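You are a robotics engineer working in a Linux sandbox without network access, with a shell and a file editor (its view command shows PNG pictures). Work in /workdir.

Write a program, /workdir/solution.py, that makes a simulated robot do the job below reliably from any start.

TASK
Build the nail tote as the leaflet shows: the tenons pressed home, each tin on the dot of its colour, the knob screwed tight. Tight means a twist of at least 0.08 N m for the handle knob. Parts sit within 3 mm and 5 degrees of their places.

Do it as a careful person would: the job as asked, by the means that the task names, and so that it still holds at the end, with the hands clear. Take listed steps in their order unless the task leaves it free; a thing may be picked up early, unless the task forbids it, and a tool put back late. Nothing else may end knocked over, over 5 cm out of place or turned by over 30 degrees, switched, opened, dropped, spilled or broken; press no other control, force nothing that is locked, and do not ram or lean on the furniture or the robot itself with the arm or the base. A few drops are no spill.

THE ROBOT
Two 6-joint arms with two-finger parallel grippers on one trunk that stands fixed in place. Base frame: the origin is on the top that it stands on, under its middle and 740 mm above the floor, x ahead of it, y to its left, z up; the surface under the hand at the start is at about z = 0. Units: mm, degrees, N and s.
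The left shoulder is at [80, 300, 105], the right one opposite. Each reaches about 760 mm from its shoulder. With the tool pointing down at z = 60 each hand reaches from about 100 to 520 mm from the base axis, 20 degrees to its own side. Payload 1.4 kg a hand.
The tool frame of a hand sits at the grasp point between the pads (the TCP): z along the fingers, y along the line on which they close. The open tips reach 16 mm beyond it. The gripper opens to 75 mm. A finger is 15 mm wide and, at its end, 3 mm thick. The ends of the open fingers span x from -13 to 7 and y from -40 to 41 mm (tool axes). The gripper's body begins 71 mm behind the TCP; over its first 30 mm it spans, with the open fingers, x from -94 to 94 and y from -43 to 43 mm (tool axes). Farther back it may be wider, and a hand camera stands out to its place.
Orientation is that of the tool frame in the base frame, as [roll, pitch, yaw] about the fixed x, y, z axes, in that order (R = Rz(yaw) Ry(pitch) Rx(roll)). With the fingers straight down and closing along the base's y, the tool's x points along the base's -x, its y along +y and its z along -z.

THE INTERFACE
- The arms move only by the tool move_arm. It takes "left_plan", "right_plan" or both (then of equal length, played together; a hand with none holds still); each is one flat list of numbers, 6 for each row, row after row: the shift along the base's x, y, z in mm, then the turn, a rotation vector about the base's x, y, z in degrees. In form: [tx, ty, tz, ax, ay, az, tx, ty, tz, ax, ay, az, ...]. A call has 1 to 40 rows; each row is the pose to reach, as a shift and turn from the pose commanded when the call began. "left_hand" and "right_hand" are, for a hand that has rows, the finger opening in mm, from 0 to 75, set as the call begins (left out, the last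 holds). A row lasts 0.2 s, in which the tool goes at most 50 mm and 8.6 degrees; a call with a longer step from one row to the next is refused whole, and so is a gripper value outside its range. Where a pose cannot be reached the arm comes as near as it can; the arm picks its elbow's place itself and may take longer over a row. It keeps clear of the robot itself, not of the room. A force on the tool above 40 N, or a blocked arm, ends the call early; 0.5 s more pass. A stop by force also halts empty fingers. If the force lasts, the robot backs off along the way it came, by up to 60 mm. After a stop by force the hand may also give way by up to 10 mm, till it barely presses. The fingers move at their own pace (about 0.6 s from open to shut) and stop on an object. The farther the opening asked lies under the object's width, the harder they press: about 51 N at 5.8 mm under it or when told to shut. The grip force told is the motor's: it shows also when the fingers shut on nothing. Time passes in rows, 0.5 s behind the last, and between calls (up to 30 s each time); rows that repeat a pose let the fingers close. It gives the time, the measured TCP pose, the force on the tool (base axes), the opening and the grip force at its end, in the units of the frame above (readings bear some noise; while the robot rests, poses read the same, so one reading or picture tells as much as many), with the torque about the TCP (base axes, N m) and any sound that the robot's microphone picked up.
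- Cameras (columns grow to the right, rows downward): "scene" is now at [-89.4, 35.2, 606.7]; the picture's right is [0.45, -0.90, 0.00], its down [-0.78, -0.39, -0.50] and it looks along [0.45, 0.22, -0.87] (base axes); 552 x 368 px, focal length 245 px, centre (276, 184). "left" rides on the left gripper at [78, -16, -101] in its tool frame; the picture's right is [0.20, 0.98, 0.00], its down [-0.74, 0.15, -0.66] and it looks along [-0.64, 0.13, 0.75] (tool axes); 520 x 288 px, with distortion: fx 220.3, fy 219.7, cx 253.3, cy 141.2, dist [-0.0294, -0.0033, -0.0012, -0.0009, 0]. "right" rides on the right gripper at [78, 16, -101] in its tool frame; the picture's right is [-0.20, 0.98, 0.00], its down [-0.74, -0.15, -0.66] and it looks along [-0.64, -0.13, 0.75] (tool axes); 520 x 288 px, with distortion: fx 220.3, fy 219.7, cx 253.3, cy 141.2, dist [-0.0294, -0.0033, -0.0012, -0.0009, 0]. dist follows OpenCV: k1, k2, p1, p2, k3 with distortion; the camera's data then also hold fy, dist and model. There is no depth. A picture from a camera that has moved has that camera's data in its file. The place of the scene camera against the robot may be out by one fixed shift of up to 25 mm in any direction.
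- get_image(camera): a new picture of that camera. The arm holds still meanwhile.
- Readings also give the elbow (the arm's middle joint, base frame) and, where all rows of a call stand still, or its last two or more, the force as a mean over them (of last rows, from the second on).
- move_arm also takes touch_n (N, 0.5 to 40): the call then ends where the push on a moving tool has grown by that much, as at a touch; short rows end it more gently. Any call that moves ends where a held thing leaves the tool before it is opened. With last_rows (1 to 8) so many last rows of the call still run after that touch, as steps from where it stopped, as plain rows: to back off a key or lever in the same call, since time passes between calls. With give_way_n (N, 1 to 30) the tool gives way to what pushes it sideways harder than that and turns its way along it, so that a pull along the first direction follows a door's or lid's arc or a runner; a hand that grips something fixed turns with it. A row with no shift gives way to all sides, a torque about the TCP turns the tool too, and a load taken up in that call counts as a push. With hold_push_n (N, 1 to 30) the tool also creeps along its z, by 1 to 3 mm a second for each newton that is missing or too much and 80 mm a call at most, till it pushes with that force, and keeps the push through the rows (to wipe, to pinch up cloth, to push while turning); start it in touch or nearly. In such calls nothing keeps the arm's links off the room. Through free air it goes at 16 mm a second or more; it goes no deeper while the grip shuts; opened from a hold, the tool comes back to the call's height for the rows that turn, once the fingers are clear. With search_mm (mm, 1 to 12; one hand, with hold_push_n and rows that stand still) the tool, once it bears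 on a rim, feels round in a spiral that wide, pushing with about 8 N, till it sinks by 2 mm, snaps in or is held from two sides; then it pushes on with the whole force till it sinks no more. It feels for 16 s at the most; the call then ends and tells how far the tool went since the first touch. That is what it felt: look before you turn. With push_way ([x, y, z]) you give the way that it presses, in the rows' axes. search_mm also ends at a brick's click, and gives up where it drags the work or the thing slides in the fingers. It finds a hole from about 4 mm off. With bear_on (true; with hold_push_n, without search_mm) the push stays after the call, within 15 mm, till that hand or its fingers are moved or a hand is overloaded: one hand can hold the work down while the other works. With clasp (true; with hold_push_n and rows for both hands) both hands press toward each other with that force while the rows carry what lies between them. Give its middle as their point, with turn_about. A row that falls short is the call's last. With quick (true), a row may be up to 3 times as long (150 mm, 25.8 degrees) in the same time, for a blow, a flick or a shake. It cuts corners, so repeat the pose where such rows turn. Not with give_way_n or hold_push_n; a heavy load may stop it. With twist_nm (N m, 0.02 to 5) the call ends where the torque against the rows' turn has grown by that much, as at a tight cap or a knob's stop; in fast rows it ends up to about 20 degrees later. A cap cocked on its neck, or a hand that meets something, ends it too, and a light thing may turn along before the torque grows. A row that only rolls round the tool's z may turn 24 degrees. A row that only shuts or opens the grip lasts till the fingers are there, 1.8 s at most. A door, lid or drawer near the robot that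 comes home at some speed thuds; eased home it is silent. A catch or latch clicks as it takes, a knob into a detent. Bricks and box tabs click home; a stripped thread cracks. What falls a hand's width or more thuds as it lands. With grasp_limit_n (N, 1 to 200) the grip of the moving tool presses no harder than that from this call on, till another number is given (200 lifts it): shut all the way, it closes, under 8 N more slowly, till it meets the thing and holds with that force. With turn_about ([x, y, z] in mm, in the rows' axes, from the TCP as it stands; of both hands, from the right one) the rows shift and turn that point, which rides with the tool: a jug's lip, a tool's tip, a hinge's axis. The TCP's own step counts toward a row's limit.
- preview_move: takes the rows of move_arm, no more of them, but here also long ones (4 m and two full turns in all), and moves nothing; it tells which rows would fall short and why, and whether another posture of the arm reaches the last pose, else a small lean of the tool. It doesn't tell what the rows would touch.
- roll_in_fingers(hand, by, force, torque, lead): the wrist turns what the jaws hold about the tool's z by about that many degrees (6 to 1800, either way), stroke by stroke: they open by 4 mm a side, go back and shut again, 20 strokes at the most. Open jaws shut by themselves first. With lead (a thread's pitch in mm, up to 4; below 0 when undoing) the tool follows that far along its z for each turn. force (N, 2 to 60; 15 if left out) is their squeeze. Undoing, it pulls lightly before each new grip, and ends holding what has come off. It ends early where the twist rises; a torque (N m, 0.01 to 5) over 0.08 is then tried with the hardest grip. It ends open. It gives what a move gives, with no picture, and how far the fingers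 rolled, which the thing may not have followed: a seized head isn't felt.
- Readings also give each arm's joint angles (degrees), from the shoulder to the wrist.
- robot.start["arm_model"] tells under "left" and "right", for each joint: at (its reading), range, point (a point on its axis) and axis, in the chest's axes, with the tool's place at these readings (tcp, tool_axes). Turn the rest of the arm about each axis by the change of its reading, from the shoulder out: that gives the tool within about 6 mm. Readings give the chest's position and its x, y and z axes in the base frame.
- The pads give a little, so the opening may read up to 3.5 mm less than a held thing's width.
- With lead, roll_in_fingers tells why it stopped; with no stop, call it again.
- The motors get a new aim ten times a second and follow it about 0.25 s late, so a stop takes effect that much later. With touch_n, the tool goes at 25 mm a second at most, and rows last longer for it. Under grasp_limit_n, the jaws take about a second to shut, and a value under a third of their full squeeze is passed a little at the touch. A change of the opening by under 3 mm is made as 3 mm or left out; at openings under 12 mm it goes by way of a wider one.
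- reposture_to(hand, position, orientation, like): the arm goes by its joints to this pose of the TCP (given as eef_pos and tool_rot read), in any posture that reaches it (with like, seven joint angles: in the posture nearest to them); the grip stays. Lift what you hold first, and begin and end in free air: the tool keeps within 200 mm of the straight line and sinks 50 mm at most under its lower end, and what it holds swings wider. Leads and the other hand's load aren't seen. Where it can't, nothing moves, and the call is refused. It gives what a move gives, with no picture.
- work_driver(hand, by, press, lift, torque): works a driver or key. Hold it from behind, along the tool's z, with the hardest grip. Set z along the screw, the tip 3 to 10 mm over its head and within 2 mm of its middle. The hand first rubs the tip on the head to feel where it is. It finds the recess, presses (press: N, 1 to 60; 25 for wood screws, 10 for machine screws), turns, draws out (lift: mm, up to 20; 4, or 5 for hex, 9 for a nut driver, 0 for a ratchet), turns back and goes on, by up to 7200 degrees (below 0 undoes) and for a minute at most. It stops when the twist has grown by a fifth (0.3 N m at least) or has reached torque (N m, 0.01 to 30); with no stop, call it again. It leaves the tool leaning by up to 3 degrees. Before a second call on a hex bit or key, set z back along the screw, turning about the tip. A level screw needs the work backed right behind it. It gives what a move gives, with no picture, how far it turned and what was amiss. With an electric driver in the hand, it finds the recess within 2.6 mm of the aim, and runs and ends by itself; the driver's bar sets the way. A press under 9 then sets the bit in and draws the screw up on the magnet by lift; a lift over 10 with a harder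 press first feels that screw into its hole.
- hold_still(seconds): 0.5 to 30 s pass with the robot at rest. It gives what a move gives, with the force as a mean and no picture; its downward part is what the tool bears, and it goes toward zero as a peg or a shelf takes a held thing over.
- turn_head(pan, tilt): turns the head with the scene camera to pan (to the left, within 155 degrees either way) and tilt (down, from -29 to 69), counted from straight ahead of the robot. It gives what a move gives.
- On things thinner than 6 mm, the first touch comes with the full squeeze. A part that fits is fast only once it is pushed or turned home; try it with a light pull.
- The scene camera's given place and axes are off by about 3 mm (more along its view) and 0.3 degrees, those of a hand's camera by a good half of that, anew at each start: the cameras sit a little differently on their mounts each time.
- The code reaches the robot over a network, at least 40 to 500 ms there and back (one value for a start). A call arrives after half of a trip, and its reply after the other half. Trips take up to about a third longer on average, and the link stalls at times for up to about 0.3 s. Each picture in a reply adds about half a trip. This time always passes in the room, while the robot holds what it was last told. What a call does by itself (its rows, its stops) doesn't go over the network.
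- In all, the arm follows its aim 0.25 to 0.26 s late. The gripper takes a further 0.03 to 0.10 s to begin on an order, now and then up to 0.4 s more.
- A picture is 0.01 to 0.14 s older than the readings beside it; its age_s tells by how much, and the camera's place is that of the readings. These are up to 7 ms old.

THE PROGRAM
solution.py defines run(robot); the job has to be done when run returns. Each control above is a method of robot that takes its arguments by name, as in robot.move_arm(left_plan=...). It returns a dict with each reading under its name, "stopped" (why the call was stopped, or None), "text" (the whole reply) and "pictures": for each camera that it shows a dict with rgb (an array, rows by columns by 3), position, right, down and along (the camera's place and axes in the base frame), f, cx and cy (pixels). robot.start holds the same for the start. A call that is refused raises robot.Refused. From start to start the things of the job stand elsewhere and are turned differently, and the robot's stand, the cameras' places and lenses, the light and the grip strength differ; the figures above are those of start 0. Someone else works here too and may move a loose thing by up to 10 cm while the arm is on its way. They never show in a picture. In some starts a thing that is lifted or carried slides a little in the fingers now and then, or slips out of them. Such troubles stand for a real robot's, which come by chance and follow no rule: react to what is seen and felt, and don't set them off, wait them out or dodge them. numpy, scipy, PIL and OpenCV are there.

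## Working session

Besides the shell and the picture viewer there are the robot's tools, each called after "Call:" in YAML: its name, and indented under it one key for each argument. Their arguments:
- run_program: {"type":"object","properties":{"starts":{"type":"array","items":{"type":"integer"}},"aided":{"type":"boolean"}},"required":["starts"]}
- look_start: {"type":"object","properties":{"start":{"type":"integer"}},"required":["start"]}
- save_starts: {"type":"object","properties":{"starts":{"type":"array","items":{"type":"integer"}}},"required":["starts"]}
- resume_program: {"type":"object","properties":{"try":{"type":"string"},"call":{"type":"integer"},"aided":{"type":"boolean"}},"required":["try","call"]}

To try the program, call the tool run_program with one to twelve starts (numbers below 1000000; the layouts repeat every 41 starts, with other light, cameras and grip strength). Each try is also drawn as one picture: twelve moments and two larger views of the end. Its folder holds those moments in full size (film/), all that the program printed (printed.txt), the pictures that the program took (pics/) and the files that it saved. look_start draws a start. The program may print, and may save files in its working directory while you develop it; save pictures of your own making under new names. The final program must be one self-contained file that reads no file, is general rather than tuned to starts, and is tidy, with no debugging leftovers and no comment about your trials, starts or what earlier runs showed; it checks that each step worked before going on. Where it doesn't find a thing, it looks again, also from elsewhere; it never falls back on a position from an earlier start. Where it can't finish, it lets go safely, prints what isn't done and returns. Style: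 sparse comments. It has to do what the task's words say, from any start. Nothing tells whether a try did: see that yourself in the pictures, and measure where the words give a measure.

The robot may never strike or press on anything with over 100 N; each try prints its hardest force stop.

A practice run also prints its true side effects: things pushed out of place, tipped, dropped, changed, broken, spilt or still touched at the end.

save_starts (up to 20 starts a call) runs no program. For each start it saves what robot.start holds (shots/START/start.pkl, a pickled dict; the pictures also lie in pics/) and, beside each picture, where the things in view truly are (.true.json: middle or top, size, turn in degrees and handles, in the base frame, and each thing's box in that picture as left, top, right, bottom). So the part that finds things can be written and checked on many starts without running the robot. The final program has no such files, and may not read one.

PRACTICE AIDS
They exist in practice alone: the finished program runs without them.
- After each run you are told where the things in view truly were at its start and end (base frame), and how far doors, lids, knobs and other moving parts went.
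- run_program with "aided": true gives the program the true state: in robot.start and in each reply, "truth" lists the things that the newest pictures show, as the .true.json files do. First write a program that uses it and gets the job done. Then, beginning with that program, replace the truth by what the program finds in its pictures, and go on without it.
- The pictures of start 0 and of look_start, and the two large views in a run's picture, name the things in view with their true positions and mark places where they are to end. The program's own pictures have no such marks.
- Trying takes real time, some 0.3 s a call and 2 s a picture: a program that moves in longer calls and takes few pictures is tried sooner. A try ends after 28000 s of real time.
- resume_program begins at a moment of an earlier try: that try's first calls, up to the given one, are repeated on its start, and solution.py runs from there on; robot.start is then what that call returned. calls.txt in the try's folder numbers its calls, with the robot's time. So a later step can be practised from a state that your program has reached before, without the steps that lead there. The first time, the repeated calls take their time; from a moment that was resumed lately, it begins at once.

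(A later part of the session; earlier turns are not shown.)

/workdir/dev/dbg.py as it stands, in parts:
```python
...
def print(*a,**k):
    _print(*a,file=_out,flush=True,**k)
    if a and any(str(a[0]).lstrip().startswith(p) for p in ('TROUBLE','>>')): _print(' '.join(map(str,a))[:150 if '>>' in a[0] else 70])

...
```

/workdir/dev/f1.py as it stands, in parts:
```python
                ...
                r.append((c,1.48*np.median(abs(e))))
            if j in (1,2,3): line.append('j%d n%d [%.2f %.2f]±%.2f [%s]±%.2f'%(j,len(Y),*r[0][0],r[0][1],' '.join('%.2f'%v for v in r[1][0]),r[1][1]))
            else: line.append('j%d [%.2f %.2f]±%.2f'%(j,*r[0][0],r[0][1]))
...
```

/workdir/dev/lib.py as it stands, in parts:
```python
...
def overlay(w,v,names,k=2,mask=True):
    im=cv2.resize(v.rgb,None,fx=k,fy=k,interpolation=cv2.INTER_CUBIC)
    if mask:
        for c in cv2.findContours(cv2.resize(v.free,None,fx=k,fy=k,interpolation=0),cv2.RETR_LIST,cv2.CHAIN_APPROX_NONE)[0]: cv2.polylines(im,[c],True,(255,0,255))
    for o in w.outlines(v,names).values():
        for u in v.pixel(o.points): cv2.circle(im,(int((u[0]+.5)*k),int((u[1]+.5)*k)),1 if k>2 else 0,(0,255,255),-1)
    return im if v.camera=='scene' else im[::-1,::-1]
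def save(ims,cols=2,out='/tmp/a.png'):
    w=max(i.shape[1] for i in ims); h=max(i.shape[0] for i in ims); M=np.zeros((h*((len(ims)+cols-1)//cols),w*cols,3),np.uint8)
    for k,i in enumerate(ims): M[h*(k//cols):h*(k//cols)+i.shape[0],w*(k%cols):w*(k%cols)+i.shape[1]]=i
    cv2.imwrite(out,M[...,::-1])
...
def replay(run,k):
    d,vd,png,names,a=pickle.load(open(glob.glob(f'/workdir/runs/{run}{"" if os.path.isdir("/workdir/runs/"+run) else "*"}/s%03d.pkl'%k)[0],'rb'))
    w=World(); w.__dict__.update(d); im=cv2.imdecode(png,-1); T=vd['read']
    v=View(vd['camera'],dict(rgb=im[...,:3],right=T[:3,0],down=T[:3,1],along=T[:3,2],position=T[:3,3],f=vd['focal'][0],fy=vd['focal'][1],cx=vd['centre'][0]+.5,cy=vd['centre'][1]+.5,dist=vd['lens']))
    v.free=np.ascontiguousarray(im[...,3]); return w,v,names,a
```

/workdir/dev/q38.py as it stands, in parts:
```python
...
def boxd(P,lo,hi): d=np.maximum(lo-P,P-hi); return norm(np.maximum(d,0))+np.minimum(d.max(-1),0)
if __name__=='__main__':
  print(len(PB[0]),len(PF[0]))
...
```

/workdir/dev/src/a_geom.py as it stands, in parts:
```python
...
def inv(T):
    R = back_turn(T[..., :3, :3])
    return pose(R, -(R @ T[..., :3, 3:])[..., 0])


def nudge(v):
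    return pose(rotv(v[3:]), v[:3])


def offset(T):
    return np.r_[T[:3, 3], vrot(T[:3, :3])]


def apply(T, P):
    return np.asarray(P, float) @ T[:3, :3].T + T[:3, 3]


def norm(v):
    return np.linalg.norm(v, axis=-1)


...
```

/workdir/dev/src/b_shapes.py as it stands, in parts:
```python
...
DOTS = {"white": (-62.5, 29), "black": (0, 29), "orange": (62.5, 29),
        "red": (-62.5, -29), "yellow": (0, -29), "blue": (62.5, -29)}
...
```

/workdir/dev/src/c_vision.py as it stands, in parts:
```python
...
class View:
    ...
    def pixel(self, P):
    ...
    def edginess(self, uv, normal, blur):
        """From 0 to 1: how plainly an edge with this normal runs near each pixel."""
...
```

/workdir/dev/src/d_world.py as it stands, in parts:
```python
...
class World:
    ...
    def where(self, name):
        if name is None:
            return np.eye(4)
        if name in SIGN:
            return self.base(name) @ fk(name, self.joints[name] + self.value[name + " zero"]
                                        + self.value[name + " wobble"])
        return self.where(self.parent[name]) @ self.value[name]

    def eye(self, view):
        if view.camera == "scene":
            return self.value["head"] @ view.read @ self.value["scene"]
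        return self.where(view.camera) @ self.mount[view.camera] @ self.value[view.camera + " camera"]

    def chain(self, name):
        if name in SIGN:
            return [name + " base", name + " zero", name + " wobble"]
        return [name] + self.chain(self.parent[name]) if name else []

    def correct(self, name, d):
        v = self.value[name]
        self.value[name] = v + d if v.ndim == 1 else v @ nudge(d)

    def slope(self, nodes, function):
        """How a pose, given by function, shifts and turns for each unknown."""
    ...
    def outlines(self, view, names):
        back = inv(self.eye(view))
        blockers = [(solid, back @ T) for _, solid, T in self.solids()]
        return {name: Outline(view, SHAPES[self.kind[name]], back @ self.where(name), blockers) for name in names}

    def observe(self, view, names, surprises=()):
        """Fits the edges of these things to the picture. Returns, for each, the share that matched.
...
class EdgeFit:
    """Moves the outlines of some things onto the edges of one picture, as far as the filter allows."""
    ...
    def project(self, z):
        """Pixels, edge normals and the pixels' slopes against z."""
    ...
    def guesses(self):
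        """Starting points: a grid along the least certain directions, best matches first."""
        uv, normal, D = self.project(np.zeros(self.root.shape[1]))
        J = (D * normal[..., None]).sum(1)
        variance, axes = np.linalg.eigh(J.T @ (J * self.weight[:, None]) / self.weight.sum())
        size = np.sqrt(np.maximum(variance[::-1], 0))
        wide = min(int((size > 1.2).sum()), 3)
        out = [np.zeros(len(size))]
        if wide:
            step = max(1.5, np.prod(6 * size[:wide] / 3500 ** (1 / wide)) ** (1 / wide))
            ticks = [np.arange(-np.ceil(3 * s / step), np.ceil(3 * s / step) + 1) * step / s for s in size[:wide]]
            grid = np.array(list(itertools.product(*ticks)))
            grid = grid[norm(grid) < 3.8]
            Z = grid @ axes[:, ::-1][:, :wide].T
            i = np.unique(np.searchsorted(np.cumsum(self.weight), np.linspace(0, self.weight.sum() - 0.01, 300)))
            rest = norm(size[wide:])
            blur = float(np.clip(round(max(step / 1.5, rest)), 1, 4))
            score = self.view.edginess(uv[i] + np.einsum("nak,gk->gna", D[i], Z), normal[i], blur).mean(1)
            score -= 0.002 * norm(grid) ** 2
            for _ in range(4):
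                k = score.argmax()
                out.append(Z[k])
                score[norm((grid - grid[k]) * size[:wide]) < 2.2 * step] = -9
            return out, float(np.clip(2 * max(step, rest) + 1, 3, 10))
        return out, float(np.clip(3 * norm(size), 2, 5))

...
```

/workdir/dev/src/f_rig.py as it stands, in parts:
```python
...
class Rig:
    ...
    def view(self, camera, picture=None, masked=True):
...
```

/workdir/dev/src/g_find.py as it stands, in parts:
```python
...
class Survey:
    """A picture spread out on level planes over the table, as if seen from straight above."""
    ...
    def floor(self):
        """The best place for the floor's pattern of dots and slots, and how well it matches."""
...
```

Call:
run_program:
  starts: [0,1,2,5,7,8,9,10]
  aided: true

```text
start 0: the program ran to its end; ended at 512 s after 266 calls; force stops 0; side effects: none; picture: runs/052_start0/film.png
truly, at the start (base frame, mm): tote floor middle [210.0, 120.0, 7.0], turned -90.0 degrees; long divider middle [335.0, 90.0, 24.0], turned -90.0 degrees; tote side middle [375.0, 90.0, 24.0], turned -90.0 degrees; tote side middle [415.0, 90.0, 24.0], turned -90.0 degrees; red nail tin middle [83.0, 18.0, 29.0], turned 103.0 degrees; yellow nail tin middle [91.0, 168.0, 29.0], turned -138.0 degrees; blue nail tin middle [350.0, -83.0, 29.0], turned 155.0 degrees; white nail tin middle [211.0, -56.0, 29.0], turned 26.0 degrees; black nail tin middle [86.0, -154.0, 29.0], turned -18.0 degrees; orange nail tin middle [215.0, -147.0, 29.0], turned 33.0 degrees; handle rod middle [359.0, 340.0, 22.0], turned 0.0 degrees; cross divider middle [210.0, 297.0, 30.0], turned -90.0 degrees; cross divider middle [210.0, 339.0, 30.0], turned -90.0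 degrees; tote end middle [210.0, 381.0, 87.0], turned -90.0 degrees; tote end middle [210.0, 423.0, 87.0], turned -90.0 degrees; handle knob middle [209.0, -220.0, 11.0], turned -140.0 degrees
truly, at the end (base frame, mm): tote floor middle [217.0, 13.0, 7.0], turned -90.0 degrees; long divider middle [335.0, 90.0, 24.0], turned -90.0 degrees; tote side middle [375.0, 90.0, 24.0], turned -90.0 degrees; tote side middle [415.0, 90.0, 24.0], turned -90.0 degrees; red nail tin middle [83.0, 18.0, 29.0], turned 103.0 degrees; yellow nail tin middle [91.0, 168.0, 29.0], turned -138.0 degrees; blue nail tin middle [350.0, -83.0, 29.0], turned 155.0 degrees; white nail tin middle [296.0, -176.0, 29.0], turned -4.0 degrees; black nail tin middle [86.0, -154.0, 29.0], turned -18.0 degrees; orange nail tin middle [215.0, -147.0, 29.0], turned 33.0 degrees; handle rod middle [359.0, 340.0, 22.0], turned 0.0 degrees; cross divider middle [217.0, 44.0, 28.0], turned -90.0 degrees; cross divider middle [177.0, 11.0, 18.0], turned 170.0 degrees; tote end middle [210.0, 381.0, 87.0], turned -90.0 degrees; tote end middle [210.0, 423.0, 87.0], turned -90.0 degrees; handle knob middle [209.0, -220.0, 11.0], turned -140.0 degrees
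  TROUBLE the cross 1 is not where it was 32 [('fit_panel', 2053), ('i
>> LOST cross 1 left t 128.8 [205.6 238.   92.   -4.3  -6.   -0.2]
>> found cross 1 [213.4 295.2  29.6] tilt 1 t 173 [-0.4  1.8  0.4] 0
  TROUBLE the cross 2 is not where it was 49 [('fit_panel', 2053), ('i
>> LOST cross 2 left t 256.9 [225.8  41.   45.5   0.1   0.5   0.1]
>> found cross 2 [224.2  98.7  33.3] tilt 4 t 320 [-2.2  5.3 -5.3] 0
  TROUBLE the tenon of the cross 2 does not snap home 66 [('fit_panel'
  TROUBLE the tenon of the cross 2 does not snap home 68 [('fit_panel'
  TROUBLE the tenon of the cross 2 does not snap home 70 [('fit_panel'
  TROUBLE the tenon of the cross 2 does not snap home 72 [('fit_panel'
  TROUBLE the tenon of the cross 2 does not snap home 74 [('fit_panel'
CRASH Trouble('the tenon of the cross 2 does not snap home') [('run', 2595), ('run', 2689), ('attempt', 2498), ('fit_panel', 2057)]

start 1: the program ran to its end; ended at 425 s after 188 calls; force stops 0; side effects: none; picture: runs/052_start1/film.png
truly, at the start (base frame, mm): tote floor middle [322.0, 139.0, 7.0], turned -94.0 degrees; long divider middle [435.0, 90.0, 24.0], turned -90.0 degrees; tote side middle [475.0, 90.0, 24.0], turned -90.0 degrees; tote side middle [515.0, 90.0, 24.0], turned -90.0 degrees; red nail tin middle [455.0, -103.0, 29.0], turned -8.0 degrees; yellow nail tin middle [385.0, -62.0, 29.0], turned -77.0 degrees; blue nail tin middle [452.0, -193.0, 29.0], turned 137.0 degrees; white nail tin middle [230.0, -38.0, 29.0], turned -170.0 degrees; black nail tin middle [89.0, 41.0, 29.0], turned -95.0 degrees; orange nail tin middle [301.0, -96.0, 29.0], turned -174.0 degrees; handle rod middle [459.0, 340.0, 22.0], turned 0.0 degrees; cross divider middle [310.0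, 297.0, 30.0], turned -90.0 degrees; cross divider middle [310.0, 339.0, 30.0], turned -90.0 degrees; tote end middle [310.0, 381.0, 87.0], turned -90.0 degrees; tote end middle [310.0, 423.0, 87.0], turned -90.0 degrees; handle knob middle [123.0, 161.0, 11.0], turned 96.0 degrees
truly, at the end (base frame, mm): tote floor middle [263.0, 63.0, 7.0], turned -91.0 degrees; long divider middle [435.0, 90.0, 24.0], turned -90.0 degrees; tote side middle [475.0, 90.0, 24.0], turned -90.0 degrees; tote side middle [515.0, 90.0, 24.0], turned -90.0 degrees; red nail tin middle [455.0, -103.0, 29.0], turned -8.0 degrees; yellow nail tin middle [385.0, -62.0, 29.0], turned -77.0 degrees; blue nail tin middle [452.0, -193.0, 29.0], turned 137.0 degrees; white nail tin middle [217.0, -186.0, 29.0], turned 160.0 degrees; black nail tin middle [89.0, 41.0, 29.0], turned -95.0 degrees; orange nail tin middle [301.0, -96.0, 29.0], turned -174.0 degrees; handle rod middle [459.0, 340.0, 22.0], turned 0.0 degrees; cross divider middle [264.0, 94.0, 28.0], turned -91.0 degrees; cross divider middle [310.0, 339.0, 30.0], turned -90.0 degrees; tote end middle [310.0, 381.0, 87.0], turned -90.0 degrees; tote end middle [310.0, 423.0, 87.0], turned -90.0 degrees; handle knob middle [123.0, 161.0, 11.0], turned 96.0 degrees
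  TROUBLE the cross 1 is not where it was 32 [('fit_panel', 2053), ('i
>> LOST cross 1 left t 119.0 [243.  114.3  53.9   1.    1.   -5. ]
>> found cross 1 [243.2 131.1  15.7] tilt 91 t 167 [-13.2  66.9  -1.7] 69
  TROUBLE the cross 1 is not where it was 38 [('fit_panel', 2053), ('i
>> LOST cross 1 None t 167.4 [243.3 145.1  16.   91.2  -0.4  -0.6]
>> found cross 1 [208.2 206.6  18.3] tilt 83 t 279 [21.8 -8.6 -4.3] 69
  TROUBLE the left hand is busy 54 [('fit_panel', 2053), ('insert_pane
CRASH PicklingError("Can't pickle <class '<run_path>.Plan'>: import of module '<run_path>' failed") [('run', 2595), ('run', 2689), ('ck', 2617)]

start 2: the program ran to its end; ended at 1318 s after 388 calls; force stops 0; side effects: none; picture: runs/052_start2/film.png
truly, at the start (base frame, mm): tote floor middle [207.0, 190.0, 7.0], turned -88.0 degrees; long divider middle [335.0, 140.0, 24.0], turned -90.0 degrees; tote side middle [375.0, 140.0, 24.0], turned -90.0 degrees; tote side middle [415.0, 140.0, 24.0], turned -90.0 degrees; red nail tin middle [87.0, 1.0, 29.0], turned -127.0 degrees; yellow nail tin middle [280.0, 9.0, 29.0], turned 114.0 degrees; blue nail tin middle [196.0, -186.0, 29.0], turned -138.0 degrees; white nail tin middle [200.0, -28.0, 29.0], turned 61.0 degrees; black nail tin middle [398.0, -127.0, 29.0], turned -50.0 degrees; orange nail tin middle [320.0, -151.0, 29.0], turned -135.0 degrees; handle rod middle [359.0, 390.0, 22.0], turned 0.0 degrees; cross divider middle [210.0, 347.0, 30.0], turned -90.0 degrees; cross divider middle [210.0, 389.0, 30.0], turned -90.0 degrees; tote end middle [210.0, 431.0, 87.0], turned -90.0 degrees; tote end middle [210.0, 473.0, 87.0], turned -90.0 degrees; handle knob middle [206.0, 34.0, 11.0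], turned -82.0 degrees
truly, at the end (base frame, mm): tote floor middle [229.0, 66.0, 7.0], turned -91.0 degrees; long divider middle [335.0, 140.0, 24.0], turned -90.0 degrees; tote side middle [375.0, 140.0, 24.0], turned -90.0 degrees; tote side middle [415.0, 140.0, 24.0], turned -90.0 degrees; red nail tin middle [87.0, 1.0, 29.0], turned -127.0 degrees; yellow nail tin middle [242.0, -131.0, 29.0], turned 174.0 degrees; blue nail tin middle [196.0, -186.0, 29.0], turned -138.0 degrees; white nail tin middle [241.0, -268.0, 29.0], turned 15.0 degrees; black nail tin middle [398.0, -127.0, 29.0], turned -50.0 degrees; orange nail tin middle [320.0, -151.0, 29.0], turned -135.0 degrees; handle rod middle [384.0, 407.0, 21.0], turned -22.0 degrees; cross divider middle [230.0, 97.0, 28.0], turned -91.0 degrees; cross divider middle [229.0, 35.0, 28.0], turned -91.0 degrees; tote end middle [227.0, -30.0, 85.0], turned -91.0 degrees; tote end middle [372.0, 369.0, 38.0], turned 1.0 degrees; handle knob middle [104.0, -134.0, 11.0], turned -83.0 degrees
  TROUBLE the end 2 is not where it was 69 [('fit_panel', 2053), ('ins
>> LOST end 2 left t 399.7 [340.8 193.1 151.5 -11.  -17.9   5.1]
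  TROUBLE the end 2 is not where it was 87 [('recover', 2478), ('hunt'
  TROUBLE the end 2 is not where it was 105 [('recover', 2478), ('hunt
>> found end 2 [365.7 382.3  36.8] tilt 89 t 902 [  6.3 -13.3   1.2] 89
  TROUBLE the end 2 is not where it was 111 [('fit_panel', 2053), ('in
>> LOST end 2 None t 901.9 [ 370.6  311.4   36.    -8.6 -118.7 -119.2]
  TROUBLE the end 2 is not where it was 129 [('recover', 2478), ('hunt
  TROUBLE the end 2 is not where it was 147 [('recover', 2478), ('hunt
CRASH Lost('the end 2 is not where it was') [('run', 2689), ('attempt', 2497), ('recover', 2478), ('hunt', 1627)]

start 5: the program ran to its end; ended at 351 s after 183 calls; force stops 0; side effects: none; picture: runs/052_start5/film.png
truly, at the start (base frame, mm): tote floor middle [316.0, 14.0, 7.0], turned -88.0 degrees; long divider middle [435.0, -10.0, 24.0], turned -90.0 degrees; tote side middle [475.0, -10.0, 24.0], turned -90.0 degrees; tote side middle [515.0, -10.0, 24.0], turned -90.0 degrees; red nail tin middle [256.0, -164.0, 29.0], turned 81.0 degrees; yellow nail tin middle [252.0, -256.0, 29.0], turned -34.0 degrees; blue nail tin middle [482.0, -299.0, 29.0], turned 15.0 degrees; white nail tin middle [127.0, 42.0, 29.0], turned -35.0 degrees; black nail tin middle [177.0, -294.0, 29.0], turned -16.0 degrees; orange nail tin middle [72.0, -110.0, 29.0], turned 24.0 degrees; handle rod middle [459.0, 240.0, 22.0], turned 0.0 degrees; cross divider middle [310.0, 197.0, 30.0], turned -90.0 degrees; cross divider middle [310.0, 239.0, 30.0], turned -90.0 degrees; tote end middle [310.0, 281.0, 87.0], turned -90.0 degrees; tote end middle [310.0, 323.0, 87.0], turned -90.0 degrees; handle knob middle [396.0, -200.0, 11.0], turned -128.0 degrees
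truly, at the end (base frame, mm): tote floor middle [253.0, 55.0, 7.0], turned -90.0 degrees; long divider middle [435.0, -10.0, 24.0], turned -90.0 degrees; tote side middle [475.0, -10.0, 24.0], turned -90.0 degrees; tote side middle [515.0, -10.0, 24.0], turned -90.0 degrees; red nail tin middle [256.0, -164.0, 29.0], turned 81.0 degrees; yellow nail tin middle [252.0, -256.0, 29.0], turned -34.0 degrees; blue nail tin middle [482.0, -299.0, 29.0], turned 15.0 degrees; white nail tin middle [127.0, 42.0, 29.0], turned -36.0 degrees; black nail tin middle [177.0, -294.0, 29.0], turned -16.0 degrees; orange nail tin middle [72.0, -110.0, 29.0], turned 24.0 degrees; handle rod middle [459.0, 240.0, 22.0], turned 0.0 degrees; cross divider middle [253.0, 86.0, 28.0], turned -89.0 degrees; cross divider middle [253.0, 24.0, 28.0], turned 90.0 degrees; tote end middle [310.0, 281.0, 87.0], turned -90.0 degrees; tote end middle [310.0, 323.0, 87.0], turned -90.0 degrees; handle knob middle [396.0, -200.0, 11.0], turned -128.0 degrees
  TROUBLE the cross 2 is not where it was 36 [('fit_panel', 2053), ('i
>> LOST cross 2 left t 175.2 [252.3  15.6  48.2   0.1  -0.1  -0.1]
>> found cross 2 [219.   13.3  16.9] tilt 90 t 222 [0.  6.7 1.1] 90
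CRASH PicklingError("Can't pickle <class '<run_path>.Plan'>: import of module '<run_path>' failed") [('run', 2595), ('run', 2689), ('ck', 2617)]

start 7: the program ran to its end; ended at 331 s after 122 calls; force stops 0; side effects: none; picture: runs/052_start7/film.png
truly, at the start (base frame, mm): tote floor middle [257.0, 167.0, 7.0], turned -112.0 degrees; long divider middle [435.0, 140.0, 24.0], turned -90.0 degrees; tote side middle [475.0, 140.0, 24.0], turned -90.0 degrees; tote side middle [515.0, 140.0, 24.0], turned -90.0 degrees; red nail tin middle [403.0, -86.0, 29.0], turned 139.0 degrees; yellow nail tin middle [290.0, -99.0, 29.0], turned 53.0 degrees; blue nail tin middle [533.0, -122.0, 29.0], turned 138.0 degrees; white nail tin middle [378.0, -15.0, 29.0], turned -71.0 degrees; black nail tin middle [280.0, -181.0, 29.0], turned -35.0 degrees; orange nail tin middle [64.0, 97.0, 29.0], turned 101.0 degrees; handle rod middle [459.0, 390.0, 22.0], turned 0.0 degrees; cross divider middle [310.0, 347.0, 30.0], turned -90.0 degrees; cross divider middle [310.0, 389.0, 30.0], turned -90.0 degrees; tote end middle [310.0, 431.0, 87.0], turned -90.0 degrees; tote end middle [310.0, 473.0, 87.0], turned -90.0 degrees; handle knob middle [186.0, -11.0, 11.0], turned -20.0 degrees
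truly, at the end (base frame, mm): tote floor middle [257.0, 167.0, 7.0], turned -112.0 degrees; long divider middle [435.0, 140.0, 24.0], turned -90.0 degrees; tote side middle [475.0, 140.0, 24.0], turned -90.0 degrees; tote side middle [515.0, 140.0, 24.0], turned -90.0 degrees; red nail tin middle [403.0, -86.0, 29.0], turned 139.0 degrees; yellow nail tin middle [290.0, -99.0, 29.0], turned 53.0 degrees; blue nail tin middle [533.0, -122.0, 29.0], turned 138.0 degrees; white nail tin middle [378.0, -15.0, 29.0], turned -71.0 degrees; black nail tin middle [280.0, -181.0, 29.0], turned -35.0 degrees; orange nail tin middle [64.0, 97.0, 29.0], turned 101.0 degrees; handle rod middle [459.0, 390.0, 22.0], turned 0.0 degrees; cross divider middle [310.0, 347.0, 30.0], turned -90.0 degrees; cross divider middle [310.0, 389.0, 30.0], turned -90.0 degrees; tote end middle [310.0, 431.0, 87.0], turned -90.0 degrees; tote end middle [310.0, 473.0, 87.0], turned -90.0 degrees; handle knob middle [186.0, -11.0, 11.0], turned -20.0 degrees
  TROUBLE the right camera does not make out the floor 25 [('get_beari
  TROUBLE the right camera does not make out the floor 50 [('get_beari
  TROUBLE the right camera does not make out the floor 75 [('get_beari
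  TROUBLE the right camera does not make out the floor 100 [('get_bear
  TROUBLE the right camera does not make out the floor 125 [('get_bear
  TROUBLE the right camera does not make out the floor 150 [('get_bear
CRASH Trouble('the right camera does not make out the floor') [('run', 2689), ('attempt', 2498), ('get_bearings', 2421), ('look_round', 2439)]

start 8: the program ran to its end; ended at 279 s after 119 calls; force stops 0; side effects: none; picture: runs/052_start8/film.png
truly, at the start (base frame, mm): tote floor middle [254.0, 69.0, 7.0], turned -33.0 degrees; long divider middle [435.0, 40.0, 24.0], turned -90.0 degrees; tote side middle [475.0, 40.0, 24.0], turned -90.0 degrees; tote side middle [515.0, 40.0, 24.0], turned -90.0 degrees; red nail tin middle [428.0, -101.0, 29.0], turned -159.0 degrees; yellow nail tin middle [410.0, -202.0, 29.0], turned -135.0 degrees; blue nail tin middle [487.0, -245.0, 29.0], turned 69.0 degrees; white nail tin middle [344.0, -103.0, 29.0], turned 173.0 degrees; black nail tin middle [235.0, -154.0, 29.0], turned 135.0 degrees; orange nail tin middle [157.0, -191.0, 29.0], turned 163.0 degrees; handle rod middle [459.0, 290.0, 22.0], turned 0.0 degrees; cross divider middle [310.0, 247.0, 30.0], turned -90.0 degrees; cross divider middle [310.0, 289.0, 30.0], turned -90.0 degrees; tote end middle [310.0, 331.0, 87.0], turned -90.0 degrees; tote end middle [310.0, 373.0, 87.0], turned -90.0 degrees; handle knob middle [343.0, -214.0, 11.0], turned -75.0 degrees
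truly, at the end (base frame, mm): tote floor middle [249.0, 65.0, 7.0], turned -89.0 degrees; long divider middle [435.0, 40.0, 24.0], turned -90.0 degrees; tote side middle [475.0, 40.0, 24.0], turned -90.0 degrees; tote side middle [515.0, 40.0, 24.0], turned -90.0 degrees; red nail tin middle [428.0, -101.0, 29.0], turned -159.0 degrees; yellow nail tin middle [410.0, -202.0, 29.0], turned -135.0 degrees; blue nail tin middle [487.0, -245.0, 29.0], turned 69.0 degrees; white nail tin middle [344.0, -103.0, 29.0], turned 173.0 degrees; black nail tin middle [235.0, -154.0, 29.0], turned 135.0 degrees; orange nail tin middle [157.0, -191.0, 29.0], turned 163.0 degrees; handle rod middle [459.0, 290.0, 22.0], turned 0.0 degrees; cross divider middle [249.0, 96.0, 28.0], turned 90.0 degrees; cross divider middle [310.0, 289.0, 30.0], turned -90.0 degrees; tote end middle [310.0, 331.0, 87.0], turned -90.0 degrees; tote end middle [310.0, 373.0, 87.0], turned -90.0 degrees; handle knob middle [343.0, -214.0, 11.0], turned -75.0 degrees
  TROUBLE the cross 1 is not where it was 28 [('fit_panel', 2053), ('i
>> LOST cross 1 left t 97.3 [251.4 197.1  86.5  -4.1   2.5 -19.4]
>> found cross 1 [302.9 249.1  27.7] tilt 90 t 146 [ 5.1 -6.1  0.3] 90
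CRASH PicklingError("Can't pickle <class '<run_path>.Plan'>: import of module '<run_path>' failed") [('run', 2595), ('run', 2689), ('ck', 2617)]

start 9: the program ran to its end; ended at 199 s after 98 calls; force stops 0; side effects: none; picture: runs/052_start9/film.png
truly, at the start (base frame, mm): tote floor middle [255.0, 212.0, 7.0], turned 176.0 degrees; long divider middle [435.0, 140.0, 24.0], turned -90.0 degrees; tote side middle [475.0, 140.0, 24.0], turned -90.0 degrees; tote side middle [515.0, 140.0, 24.0], turned -90.0 degrees; red nail tin middle [322.0, 13.0, 29.0], turned -73.0 degrees; yellow nail tin middle [212.0, 55.0, 29.0], turned -165.0 degrees; blue nail tin middle [121.0, 58.0, 29.0], turned -111.0 degrees; white nail tin middle [490.0, -157.0, 29.0], turned 117.0 degrees; black nail tin middle [374.0, -199.0, 29.0], turned -70.0 degrees; orange nail tin middle [363.0, -95.0, 29.0], turned -61.0 degrees; handle rod middle [459.0, 390.0, 22.0], turned 0.0 degrees; cross divider middle [310.0, 347.0, 30.0], turned -90.0 degrees; cross divider middle [310.0, 389.0, 30.0], turned -90.0 degrees; tote end middle [310.0, 431.0, 87.0], turned -90.0 degrees; tote end middle [310.0, 473.0, 87.0], turned -90.0 degrees; handle knob middle [412.0, 13.0, 11.0], turned 34.0 degrees
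truly, at the end (base frame, mm): tote floor middle [255.0, 212.0, 7.0], turned 176.0 degrees; long divider middle [435.0, 140.0, 24.0], turned -90.0 degrees; tote side middle [475.0, 140.0, 24.0], turned -90.0 degrees; tote side middle [515.0, 140.0, 24.0], turned -90.0 degrees; red nail tin middle [322.0, 13.0, 29.0], turned -73.0 degrees; yellow nail tin middle [212.0, 55.0, 29.0], turned -165.0 degrees; blue nail tin middle [121.0, 58.0, 29.0], turned -111.0 degrees; white nail tin middle [490.0, -157.0, 29.0], turned 117.0 degrees; black nail tin middle [374.0, -199.0, 29.0], turned -70.0 degrees; orange nail tin middle [363.0, -95.0, 29.0], turned -61.0 degrees; handle rod middle [459.0, 390.0, 22.0], turned 0.0 degrees; cross divider middle [310.0, 347.0, 30.0], turned -90.0 degrees; cross divider middle [310.0, 389.0, 30.0], turned -90.0 degrees; tote end middle [310.0, 431.0, 87.0], turned -90.0 degrees; tote end middle [310.0, 473.0, 87.0], turned -90.0 degrees; handle knob middle [412.0, 13.0, 11.0], turned 34.0 degrees
  TROUBLE the left camera does not make out the floor 23 [('get_bearin
  TROUBLE the left camera does not make out the floor 46 [('get_bearin
  TROUBLE the left camera does not make out the floor 69 [('get_bearin
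  TROUBLE the left camera does not make out the floor 92 [('get_bearin
  TROUBLE the left camera does not make out the floor 115 [('get_beari
  TROUBLE the left camera does not make out the floor 138 [('get_beari
CRASH Trouble('the left camera does not make out the floor') [('run', 2689), ('attempt', 2498), ('get_bearings', 2421), ('look_round', 2439)]

start 10: the program ran to its end; ended at 329 s after 167 calls; force stops 0; side effects: none; picture: runs/052_start10/film.png
truly, at the start (base frame, mm): tote floor middle [249.0, 142.0, 7.0], turned -85.0 degrees; long divider middle [385.0, 90.0, 24.0], turned -90.0 degrees; tote side middle [425.0, 90.0, 24.0], turned -90.0 degrees; tote side middle [465.0, 90.0, 24.0], turned -90.0 degrees; red nail tin middle [258.0, -47.0, 29.0], turned 125.0 degrees; yellow nail tin middle [244.0, -268.0, 29.0], turned -3.0 degrees; blue nail tin middle [92.0, -52.0, 29.0], turned 73.0 degrees; white nail tin middle [65.0, 86.0, 29.0], turned 152.0 degrees; black nail tin middle [185.0, -103.0, 29.0], turned 152.0 degrees; orange nail tin middle [507.0, -154.0, 29.0], turned 71.0 degrees; handle rod middle [409.0, 340.0, 22.0], turned 0.0 degrees; cross divider middle [260.0, 297.0, 30.0], turned -90.0 degrees; cross divider middle [260.0, 339.0, 30.0], turned -90.0 degrees; tote end middle [260.0, 381.0, 87.0], turned -90.0 degrees; tote end middle [260.0, 423.0, 87.0], turned -90.0 degrees; handle knob middle [108.0, 155.0, 11.0], turned 28.0 degrees
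truly, at the end (base frame, mm): tote floor middle [253.0, 64.0, 7.0], turned -90.0 degrees; long divider middle [385.0, 90.0, 24.0], turned -90.0 degrees; tote side middle [425.0, 90.0, 24.0], turned -90.0 degrees; tote side middle [465.0, 90.0, 24.0], turned -90.0 degrees; red nail tin middle [280.0, -159.0, 29.0], turned 95.0 degrees; yellow nail tin middle [244.0, -268.0, 29.0], turned -3.0 degrees; blue nail tin middle [92.0, -52.0, 29.0], turned 73.0 degrees; white nail tin middle [65.0, 86.0, 29.0], turned 152.0 degrees; black nail tin middle [185.0, -103.0, 29.0], turned 152.0 degrees; orange nail tin middle [507.0, -154.0, 29.0], turned 71.0 degrees; handle rod middle [409.0, 340.0, 22.0], turned 0.0 degrees; cross divider middle [253.0, 95.0, 28.0], turned 90.0 degrees; cross divider middle [260.0, 339.0, 30.0], turned -90.0 degrees; tote end middle [260.0, 381.0, 87.0], turned -90.0 degrees; tote end middle [260.0, 423.0, 87.0], turned -90.0 degrees; handle knob middle [108.0, 155.0, 11.0], turned 28.0 degrees
  TROUBLE the cross 1 is not where it was 32 [('fit_panel', 2053), ('i
>> LOST cross 1 left t 139.3 [241.2 100.6  67.4  -3.7   1.9   3.9]
>> found cross 1 [258.7 224.4   2.9] tilt 90 t 192 [ 1.3 -1.4  1.1] 90
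CRASH PicklingError("Can't pickle <class '<run_path>.Plan'>: import of module '<run_path>' failed") [('run', 2595), ('run', 2689), ('ck', 2617)]
```

```bash
cd /workdir/dev; head -32 ../runs/052_start7/log.txt | cut -c1-230; echo; head -28 ../runs/052_start9/log.txt | cut -c1-230
```

```text
== CK finding the parts call 0 pic 0 t 0.0
  see 1 s floor 0.72
  see 2 s long 0.65 side1 0.64 side2 0.63 cross1 0.61 cross2 0.34 end1 0.12 end2 0.05 rod 0.30
  see 3 s white 0.51
  see 4 s black 0.75
  see 5 s orange 0.54
  see 6 s red 0.74
  see 7 s yellow 0.62
  see 8 s blue 0.81
  see 9 s knob 0.83
  see 10 s floor 0.70
  see 11 s long 0.63 side1 0.43 side2 0.50 cross1 0.32 cross2 0.38 end1 0.39 end2 0.23 rod 0.32
  see 12 s white 0.49
  see 13 s black 0.74
  see 14 s orange 0.53
  see 15 s red 0.75
  see 16 s yellow 0.61
  see 17 s blue 0.75
  see 18 s knob 0.88
  see 19 l floor 0.86 long 0.85 side1 0.55 side2 0.55 cross1 0.32 cross2 0.17 rod 0.38 white 0.20 black 0.63 yellow 0.61 blue 0.52 knob 0.77
  see 20 l floor 0.78 long 0.70 side1 0.74 side2 0.47 cross1 0.22 cross2 0.39 end1 0.28 end2 0.16 rod 0.28 white 0.31 red 0.65 blue 0.58
  see 21 r floor 0.21 long 0.36 side1 0.38 side2 0.49 cross1 0.37 cross2 0.47 end1 0.59 end2 0.53 rod 0.40 orange 0.00
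  see 22 r 
  see 23 r 
  see 24 r 
  see 25 r floor 0.28 long 0.29 side1 0.49 side2 0.59 cross1 0.34 cross2 0.45 end1 0.26 end2 0.28 rod 0.28
  TROUBLE the right camera does not make out the floor 25 [('get_bearings', 2421), ('look_round', 2439)]
  see 26 s floor 0.70
  see 27 s long 0.60 side1 0.65 side2 0.56 cross1 0.39 cross2 0.41 end1 0.17 end2 0.12 rod 0.34
  see 28 s white 0.52
  see 29 s black 0.74
  see 30 s orange 0.54

== CK finding the parts call 0 pic 0 t 0.0
  see 1 s floor 0.78
  see 2 s long 0.60 side1 0.53 side2 0.72 cross1 0.60 cross2 0.44 end1 0.34 end2 0.03 rod 0.22
  see 3 s white 0.49
  see 4 s black 0.68
  see 5 s orange 0.68
  see 6 s red 0.79
  see 7 s yellow 0.72
  see 8 s blue 0.75
  see 9 s knob 0.83
  see 10 s floor 0.78
  see 11 s long 0.69 side1 0.53 side2 0.68 cross1 0.68 cross2 0.59 end1 0.61 end2 0.56 rod 0.37
  see 12 s white 0.55
  see 13 s black 0.67
  see 14 s orange 0.69
  see 15 s red 0.75
  see 16 s yellow 0.61
  see 17 s blue 0.76
  see 18 s knob 0.75
  see 19 l 
  see 20 l 
  see 21 l 
  see 22 l 
  see 23 l 
  TROUBLE the left camera does not make out the floor 23 [('get_bearings', 2421), ('look_round', 2439)]
  see 24 s floor 0.79
  see 25 s long 0.59 side1 0.53 side2 0.71 cross1 0.56 cross2 0.37 end1 0.14 end2 0.08 rod 0.24
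  see 26 s white 0.49
```

```bash
cd /workdir/dev; python3 - <<'EOF'
from lib import *
ims=[]
for run,ks in (('052_start7',(21,22,25)),('052_start9',(19,20,21))):
    for k in ks:
        w,v,names,a=replay(run,k); ims.append(overlay(w,v,['floor','long','side 1','cross 1','end 1'],1))
save(ims,3)
EOF
```

```text
(no output)
```

View /tmp/a.png

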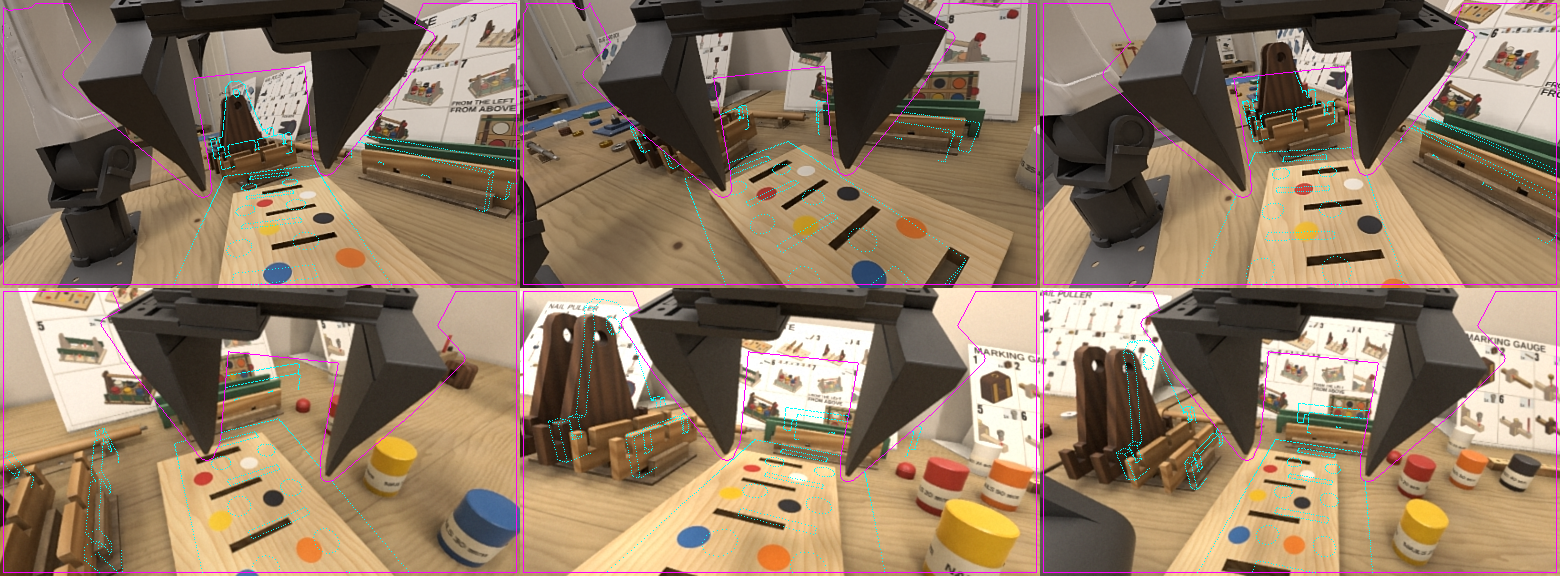

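```bash
cd /workdir/dev; cat > q45.py <<'EOF'
from lib import *
def pull(w,v,name,T,P,sigma):
    uv=v.pixel(apply(inv(w.eye(v))@T,P)); use=((uv>0)&(uv<[v.width,v.height])).all(1); P,uv=P[use],uv[use]
    nodes=w.chain(v.camera)+[v.camera+' camera']+w.chain(name); f=lambda: inv(w.eye(v))@w.where(name)
    A=w.slope(nodes,f); var,ax=np.linalg.eigh(A@w.P@A.T); root=w.P@A.T@ax/np.sqrt(var); M=A@root; z=np.zeros(6); X=apply(f(),P)
    for _ in range(4):
        px=lambda z: v.pixel(apply(nudge(M@z),X)).ravel()
        J=np.array([(px(z+.01*e)-px(z))/.01 for e in np.eye(6)]).T/sigma; H=J.T@J+np.eye(6)
        z=z+np.linalg.solve(H,J.T@(uv.ravel()-px(z))/sigma-z)
    for n,i in w.index.items(): w.correct(n,root[i]@z)
    w.P=w.P-root@(np.eye(6)-np.linalg.inv(H))@root.T
    return z
for run,ks in (('052_start7',(19,21,22,23,24,25)),('052_start9',(19,20,21,22,23))):
    for k in ks:
        w,v,names,a=replay(run,k)
        seen={n:o for n,o in w.outlines(v,names).items() if o.weight.sum()>6}
        F=EdgeFit(w,v,seen); uv,normal,D=F.project(np.zeros(F.root.shape[1])); J=(D*normal[...,None]).sum(1)
        size=np.sqrt(np.maximum(np.linalg.eigvalsh(J.T@(J*F.weight[:,None])/F.weight.sum())[::-1],0))
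        T,m=Survey(w,v).floor(); d=offset(inv(w.where('floor'))@T)
        z=pull(w,v,'floor',T,np.c_[list(DOTS.values()),np.zeros(6)],4)
        r=w.observe(v,names)
        print(run,k,'size',size[:6].round(1),'match %.2f'%m,d[[0,1,5]].round(),'z %.1f'%norm(z),'-> floor %.2f'%r.get('floor',0),w.value[v.camera+' zero'].round(1),offset(w.value[v.camera+' base']).round(1))
EOF
python3 q45.py
```

```text
052_start7 19 size [14.3 10.5  4.   3.6  1.4  1.1] match 0.76 [14. 13. -2.] z 1.4 -> floor 0.83 [-0.6 -0.4  0.4 -0.6  0.8  0.8] [-13.5  13.3  -0.8  -0.4  -0.3   0.2]
052_start7 21 size [16.5  9.8  3.5  2.8  1.2  1. ] match 0.38 [114.  66. -82.] z 18.2 -> floor 0.00 [  4.8   0.4   1.1  -8.2 -13.6 -25.2] [ 24.6 -11.3  -3.6  -0.7  -0.1   1.9]
052_start7 22 size [15.3 10.9  4.3  3.3  1.3  0.9] match 0.66 [21. 29.  8.] z 3.1 -> floor 0.86 [-0.2  0.2 -0.3 -3.2  0.7  5.3] [-25.3  13.9  -0.2  -0.3  -0.   -0.1]
052_start7 23 size [15.2  9.3  3.   2.7  0.8  0.7] match 0.53 [30. 28.  8.] z 3.0 -> floor 0.83 [-0.2  0.3 -0.5 -3.5  1.   4.8] [-30.2  15.   -0.1  -0.4  -0.1  -0.1]
052_start7 24 size [15.4 11.5  5.2  3.6  1.7  0.8] match 0.52 [22. 27. 13.] z 3.6 -> floor 0.25 [-0.2  0.4 -0.  -4.6  1.1  4.1] [-25.5   6.7  -1.1  -0.5  -0.   -0.1]
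052_start7 25 size [15.3  9.8  3.6  2.4  1.2  0.8] match 0.41 [24. 34.  3.] z 2.2 -> floor 0.87 [ 0.1  0.2 -0.4 -3.7  0.8  4.3] [-30.1  12.7  -0.2  -0.3  -0.1   0. ]
052_start9 19 size [16.9 10.5  4.   3.8  1.5  1. ] match 0.46 [  7. -23.   4.] z 1.8 -> floor 0.90 [ 0.8 -0.4 -0.7 -3.2  0.8 -1.9] [-24.5 -10.3   0.2   0.5  -0.8  -0.3]
052_start9 20 size [15.9  8.9  6.1  4.1  1.7  1.1] match 0.41 [  5. -18.  -1.] z 1.3 -> floor 0.00 [ 0.1  0.1  0.  -1.8 -0.9  0.8] [ 0.2 -7.1 -0.5  0.   0.2 -0. ]
052_start9 21 size [14.1  8.1  4.7  3.   1.2  0.8] match 0.47 [  8. -30.   4.] z 1.9 -> floor 0.86 [ 0.7 -0.2 -0.8 -3.8  0.9 -2.5] [-25.4 -10.5   0.4   0.4  -0.9  -0.3]
052_start9 22 size [16.2 11.7  4.3  3.3  1.7  1.2] match 0.56 [  2. -18.   9.] z 2.8 -> floor 0.79 [ 0.7 -0.5 -0.5 -3.3  0.7 -2.6] [-25.7 -10.2  -0.1   0.6  -0.7  -0.3]
052_start9 23 size [15.   8.5  4.5  3.2  1.2  0.9] match 0.58 [  5. -23.   4.] z 1.8 -> floor 0.88 [ 0.9 -0.4 -0.7 -3.2  0.8 -2.2] [-24.5  -9.5   0.2   0.4  -0.9  -0.4]
```

```bash
cd /workdir/dev; cat > q46.py <<'EOF'
from lib import *
import re
def firsts():
    for run in sorted(glob.glob('../runs/04[2-9]*')+glob.glob('../runs/052*')):
        if not os.path.exists(run+'/log.txt'): continue
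        got={'l':0,'r':0}; n=0
        for l in open(run+'/log.txt'):
            if 'CK floor' in l or 'TROUBLE' in l: break
            m=re.match(r'  see (\d+) ([lr]) ?(floor ([\d.]+))?',l)
            if m and not got[m[2]]:
                s=float(m[4] or 0); got[m[2]]=s>.55; yield os.path.basename(run),int(m[1]),s
def guesses(self):
    uv, normal, D = self.project(np.zeros(self.root.shape[1]))
    J = (D * normal[..., None]).sum(1)
    variance, axes = np.linalg.eigh(J.T @ (J * self.weight[:, None]) / self.weight.sum())
    size, axes = np.sqrt(np.maximum(variance[::-1], 1e-9)), axes[:, ::-1]
    wide = min(int((size > 1.2).sum()), 3)
    out = [np.zeros(len(size))]
    if not wide:
        return out, float(np.clip(3 * norm(size), 2, 5))
    step = max(1.5, np.prod(6 * size[:wide] / 3500 ** (1 / wide)) ** (1 / wide))
    ticks = [np.arange(-np.ceil(3 * s / step), np.ceil(3 * s / step) + 1) * step / s for s in size[:wide]]
    grid = np.array(list(itertools.product(*ticks)))
    grid = grid[norm(grid) < 3.8]
    i = np.unique(np.searchsorted(np.cumsum(self.weight), np.linspace(0, self.weight.sum() - 0.01, 300)))
    rest = norm(size[wide:])
    def scores(z, steps, blur):
        uv, normal, D = self.project(z)
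        return self.view.edginess(uv[i] + np.einsum("nak,gk->gna", D[i], steps), normal[i], blur).mean(1) - 0.002 * norm(z + steps) ** 2
    Z = grid @ axes[:, :wide].T
    score = scores(out[0], Z, float(np.clip(round(max(step / 1.5, rest)), 1, 4)))
    random = np.random.default_rng(0); found=[]
    for _ in range(NC if rest > 2 else 4):
        z = Z[score.argmax()]
        score[norm((grid - grid[score.argmax()]) * size[:wide]) < 2.2 * step] = -9
        s=0
        for spread, blur in ROUNDS if rest > 2 else ():
            steps = (random.normal(size=(400, len(size))) * np.minimum(spread / size, spread / 4)) @ axes.T; steps[0]=0
            s = scores(z, steps, blur); z = z + steps[s.argmax()]; s=s.max()
        found.append((s,z))
    out += [z for s,z in sorted(found,key=lambda f:-f[0])[:4]]
    return out, float(np.clip(2 * max(step, rest) + 1, 3, 10 if rest<=2 else REACH))
NC=20; ROUNDS=((4,3.),(3,2.),(1.5,2.)); REACH=7
if __name__=='__main__':
  old=EdgeFit.guesses; tot=np.zeros(3)
  for run,k,s in firsts():
    out=[]
    for g in (old,guesses):
        EdgeFit.guesses=g; w,v,names,a=replay(run,k); t0=time.time(); out+=[w.observe(v,names).get('floor',0)]
    tot+=[1,out[0]>.55,out[1]>.55]
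    if min(out)<.55: print(run,k,v.camera,'%.2f %.2f'%tuple(out),'%.1fs'%(time.time()-t0))
  print(tot)
EOF
python3 q46.py
```

```text
042_start12 19 left 0.00 0.72 0.9s
042_start7 21 right 0.34 0.45 0.9s
046_start4 19 left 0.43 0.85 0.9s
046_start7 21 right 0.30 0.60 0.9s
047_start12 19 left 0.00 0.73 1.0s
047_start13 17 left 0.00 0.00 0.0s
049_start12 19 left 0.00 0.73 0.9s
049_start4 19 left 0.41 0.85 0.8s
052_start7 21 right 0.21 0.73 0.9s
052_start7 22 right 0.00 0.49 0.8s
052_start7 23 right 0.00 0.84 0.8s
052_start7 24 right 0.00 0.00 1.0s
052_start7 25 right 0.28 0.72 0.8s
052_start9 19 left 0.00 0.83 0.9s
052_start9 20 left 0.00 0.83 1.1s
052_start9 21 left 0.00 0.85 1.3s
052_start9 22 left 0.00 0.73 1.0s
052_start9 23 left 0.00 0.85 1.0s
[108.  90. 104.]
```

```bash
cd /workdir/dev; cat > q47.py <<'EOF'
import q46
from q46 import *
EdgeFit.guesses=guesses
L=[(r,k) for r,k,s in firsts() if s<.75]; print(len(L))
for nc,rounds,reach in ((20,((4,3.),(3,2.),(1.5,2.)),7),(30,((4,3.),(4,3.),(3,2.),(1.5,2.)),7),(30,((4,3.),(3,3.),(2,2.),(1,1.)),5),(16,((5,4.),(4,3.),(3,3.),(2,2.),(1,1.)),6)):
    q46.NC,q46.ROUNDS,q46.REACH=nc,rounds,reach; S=[]
    for run,k in L:
        w,v,names,a=replay(run,k); S.append(w.observe(v,names).get('floor',0))
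    S=np.array(S); print(nc,rounds,reach,(S>.55).sum(),(S>.75).sum(),S.mean().round(3),[(L[i],S[i].round(2)) for i in np.flatnonzero(S<.55)])
EOF
python3 q47.py
```

```text
37
20 ((4, 3.0), (3, 2.0), (1.5, 2.0)) 7 33 9 0.679 [(('042_start7', 21), np.float64(0.45)), (('047_start13', 17), np.float64(0.0)), (('052_start7', 22), np.float64(0.49)), (('052_start7', 24), np.float64(0.0))]
30 ((4, 3.0), (4, 3.0), (3, 2.0), (1.5, 2.0)) 7 34 9 0.683 [(('042_start7', 21), np.float64(0.45)), (('047_start13', 17), np.float64(0.0)), (('052_start7', 24), np.float64(0.0))]
30 ((4, 3.0), (3, 3.0), (2, 2.0), (1, 1.0)) 5 36 11 0.719 [(('047_start13', 17), np.float64(0.0))]
16 ((5, 4.0), (4, 3.0), (3, 3.0), (2, 2.0), (1, 1.0)) 6 34 9 0.683 [(('042_start7', 21), np.float64(0.45)), (('047_start13', 17), np.float64(0.0)), (('052_start7', 24), np.float64(0.0))]
```

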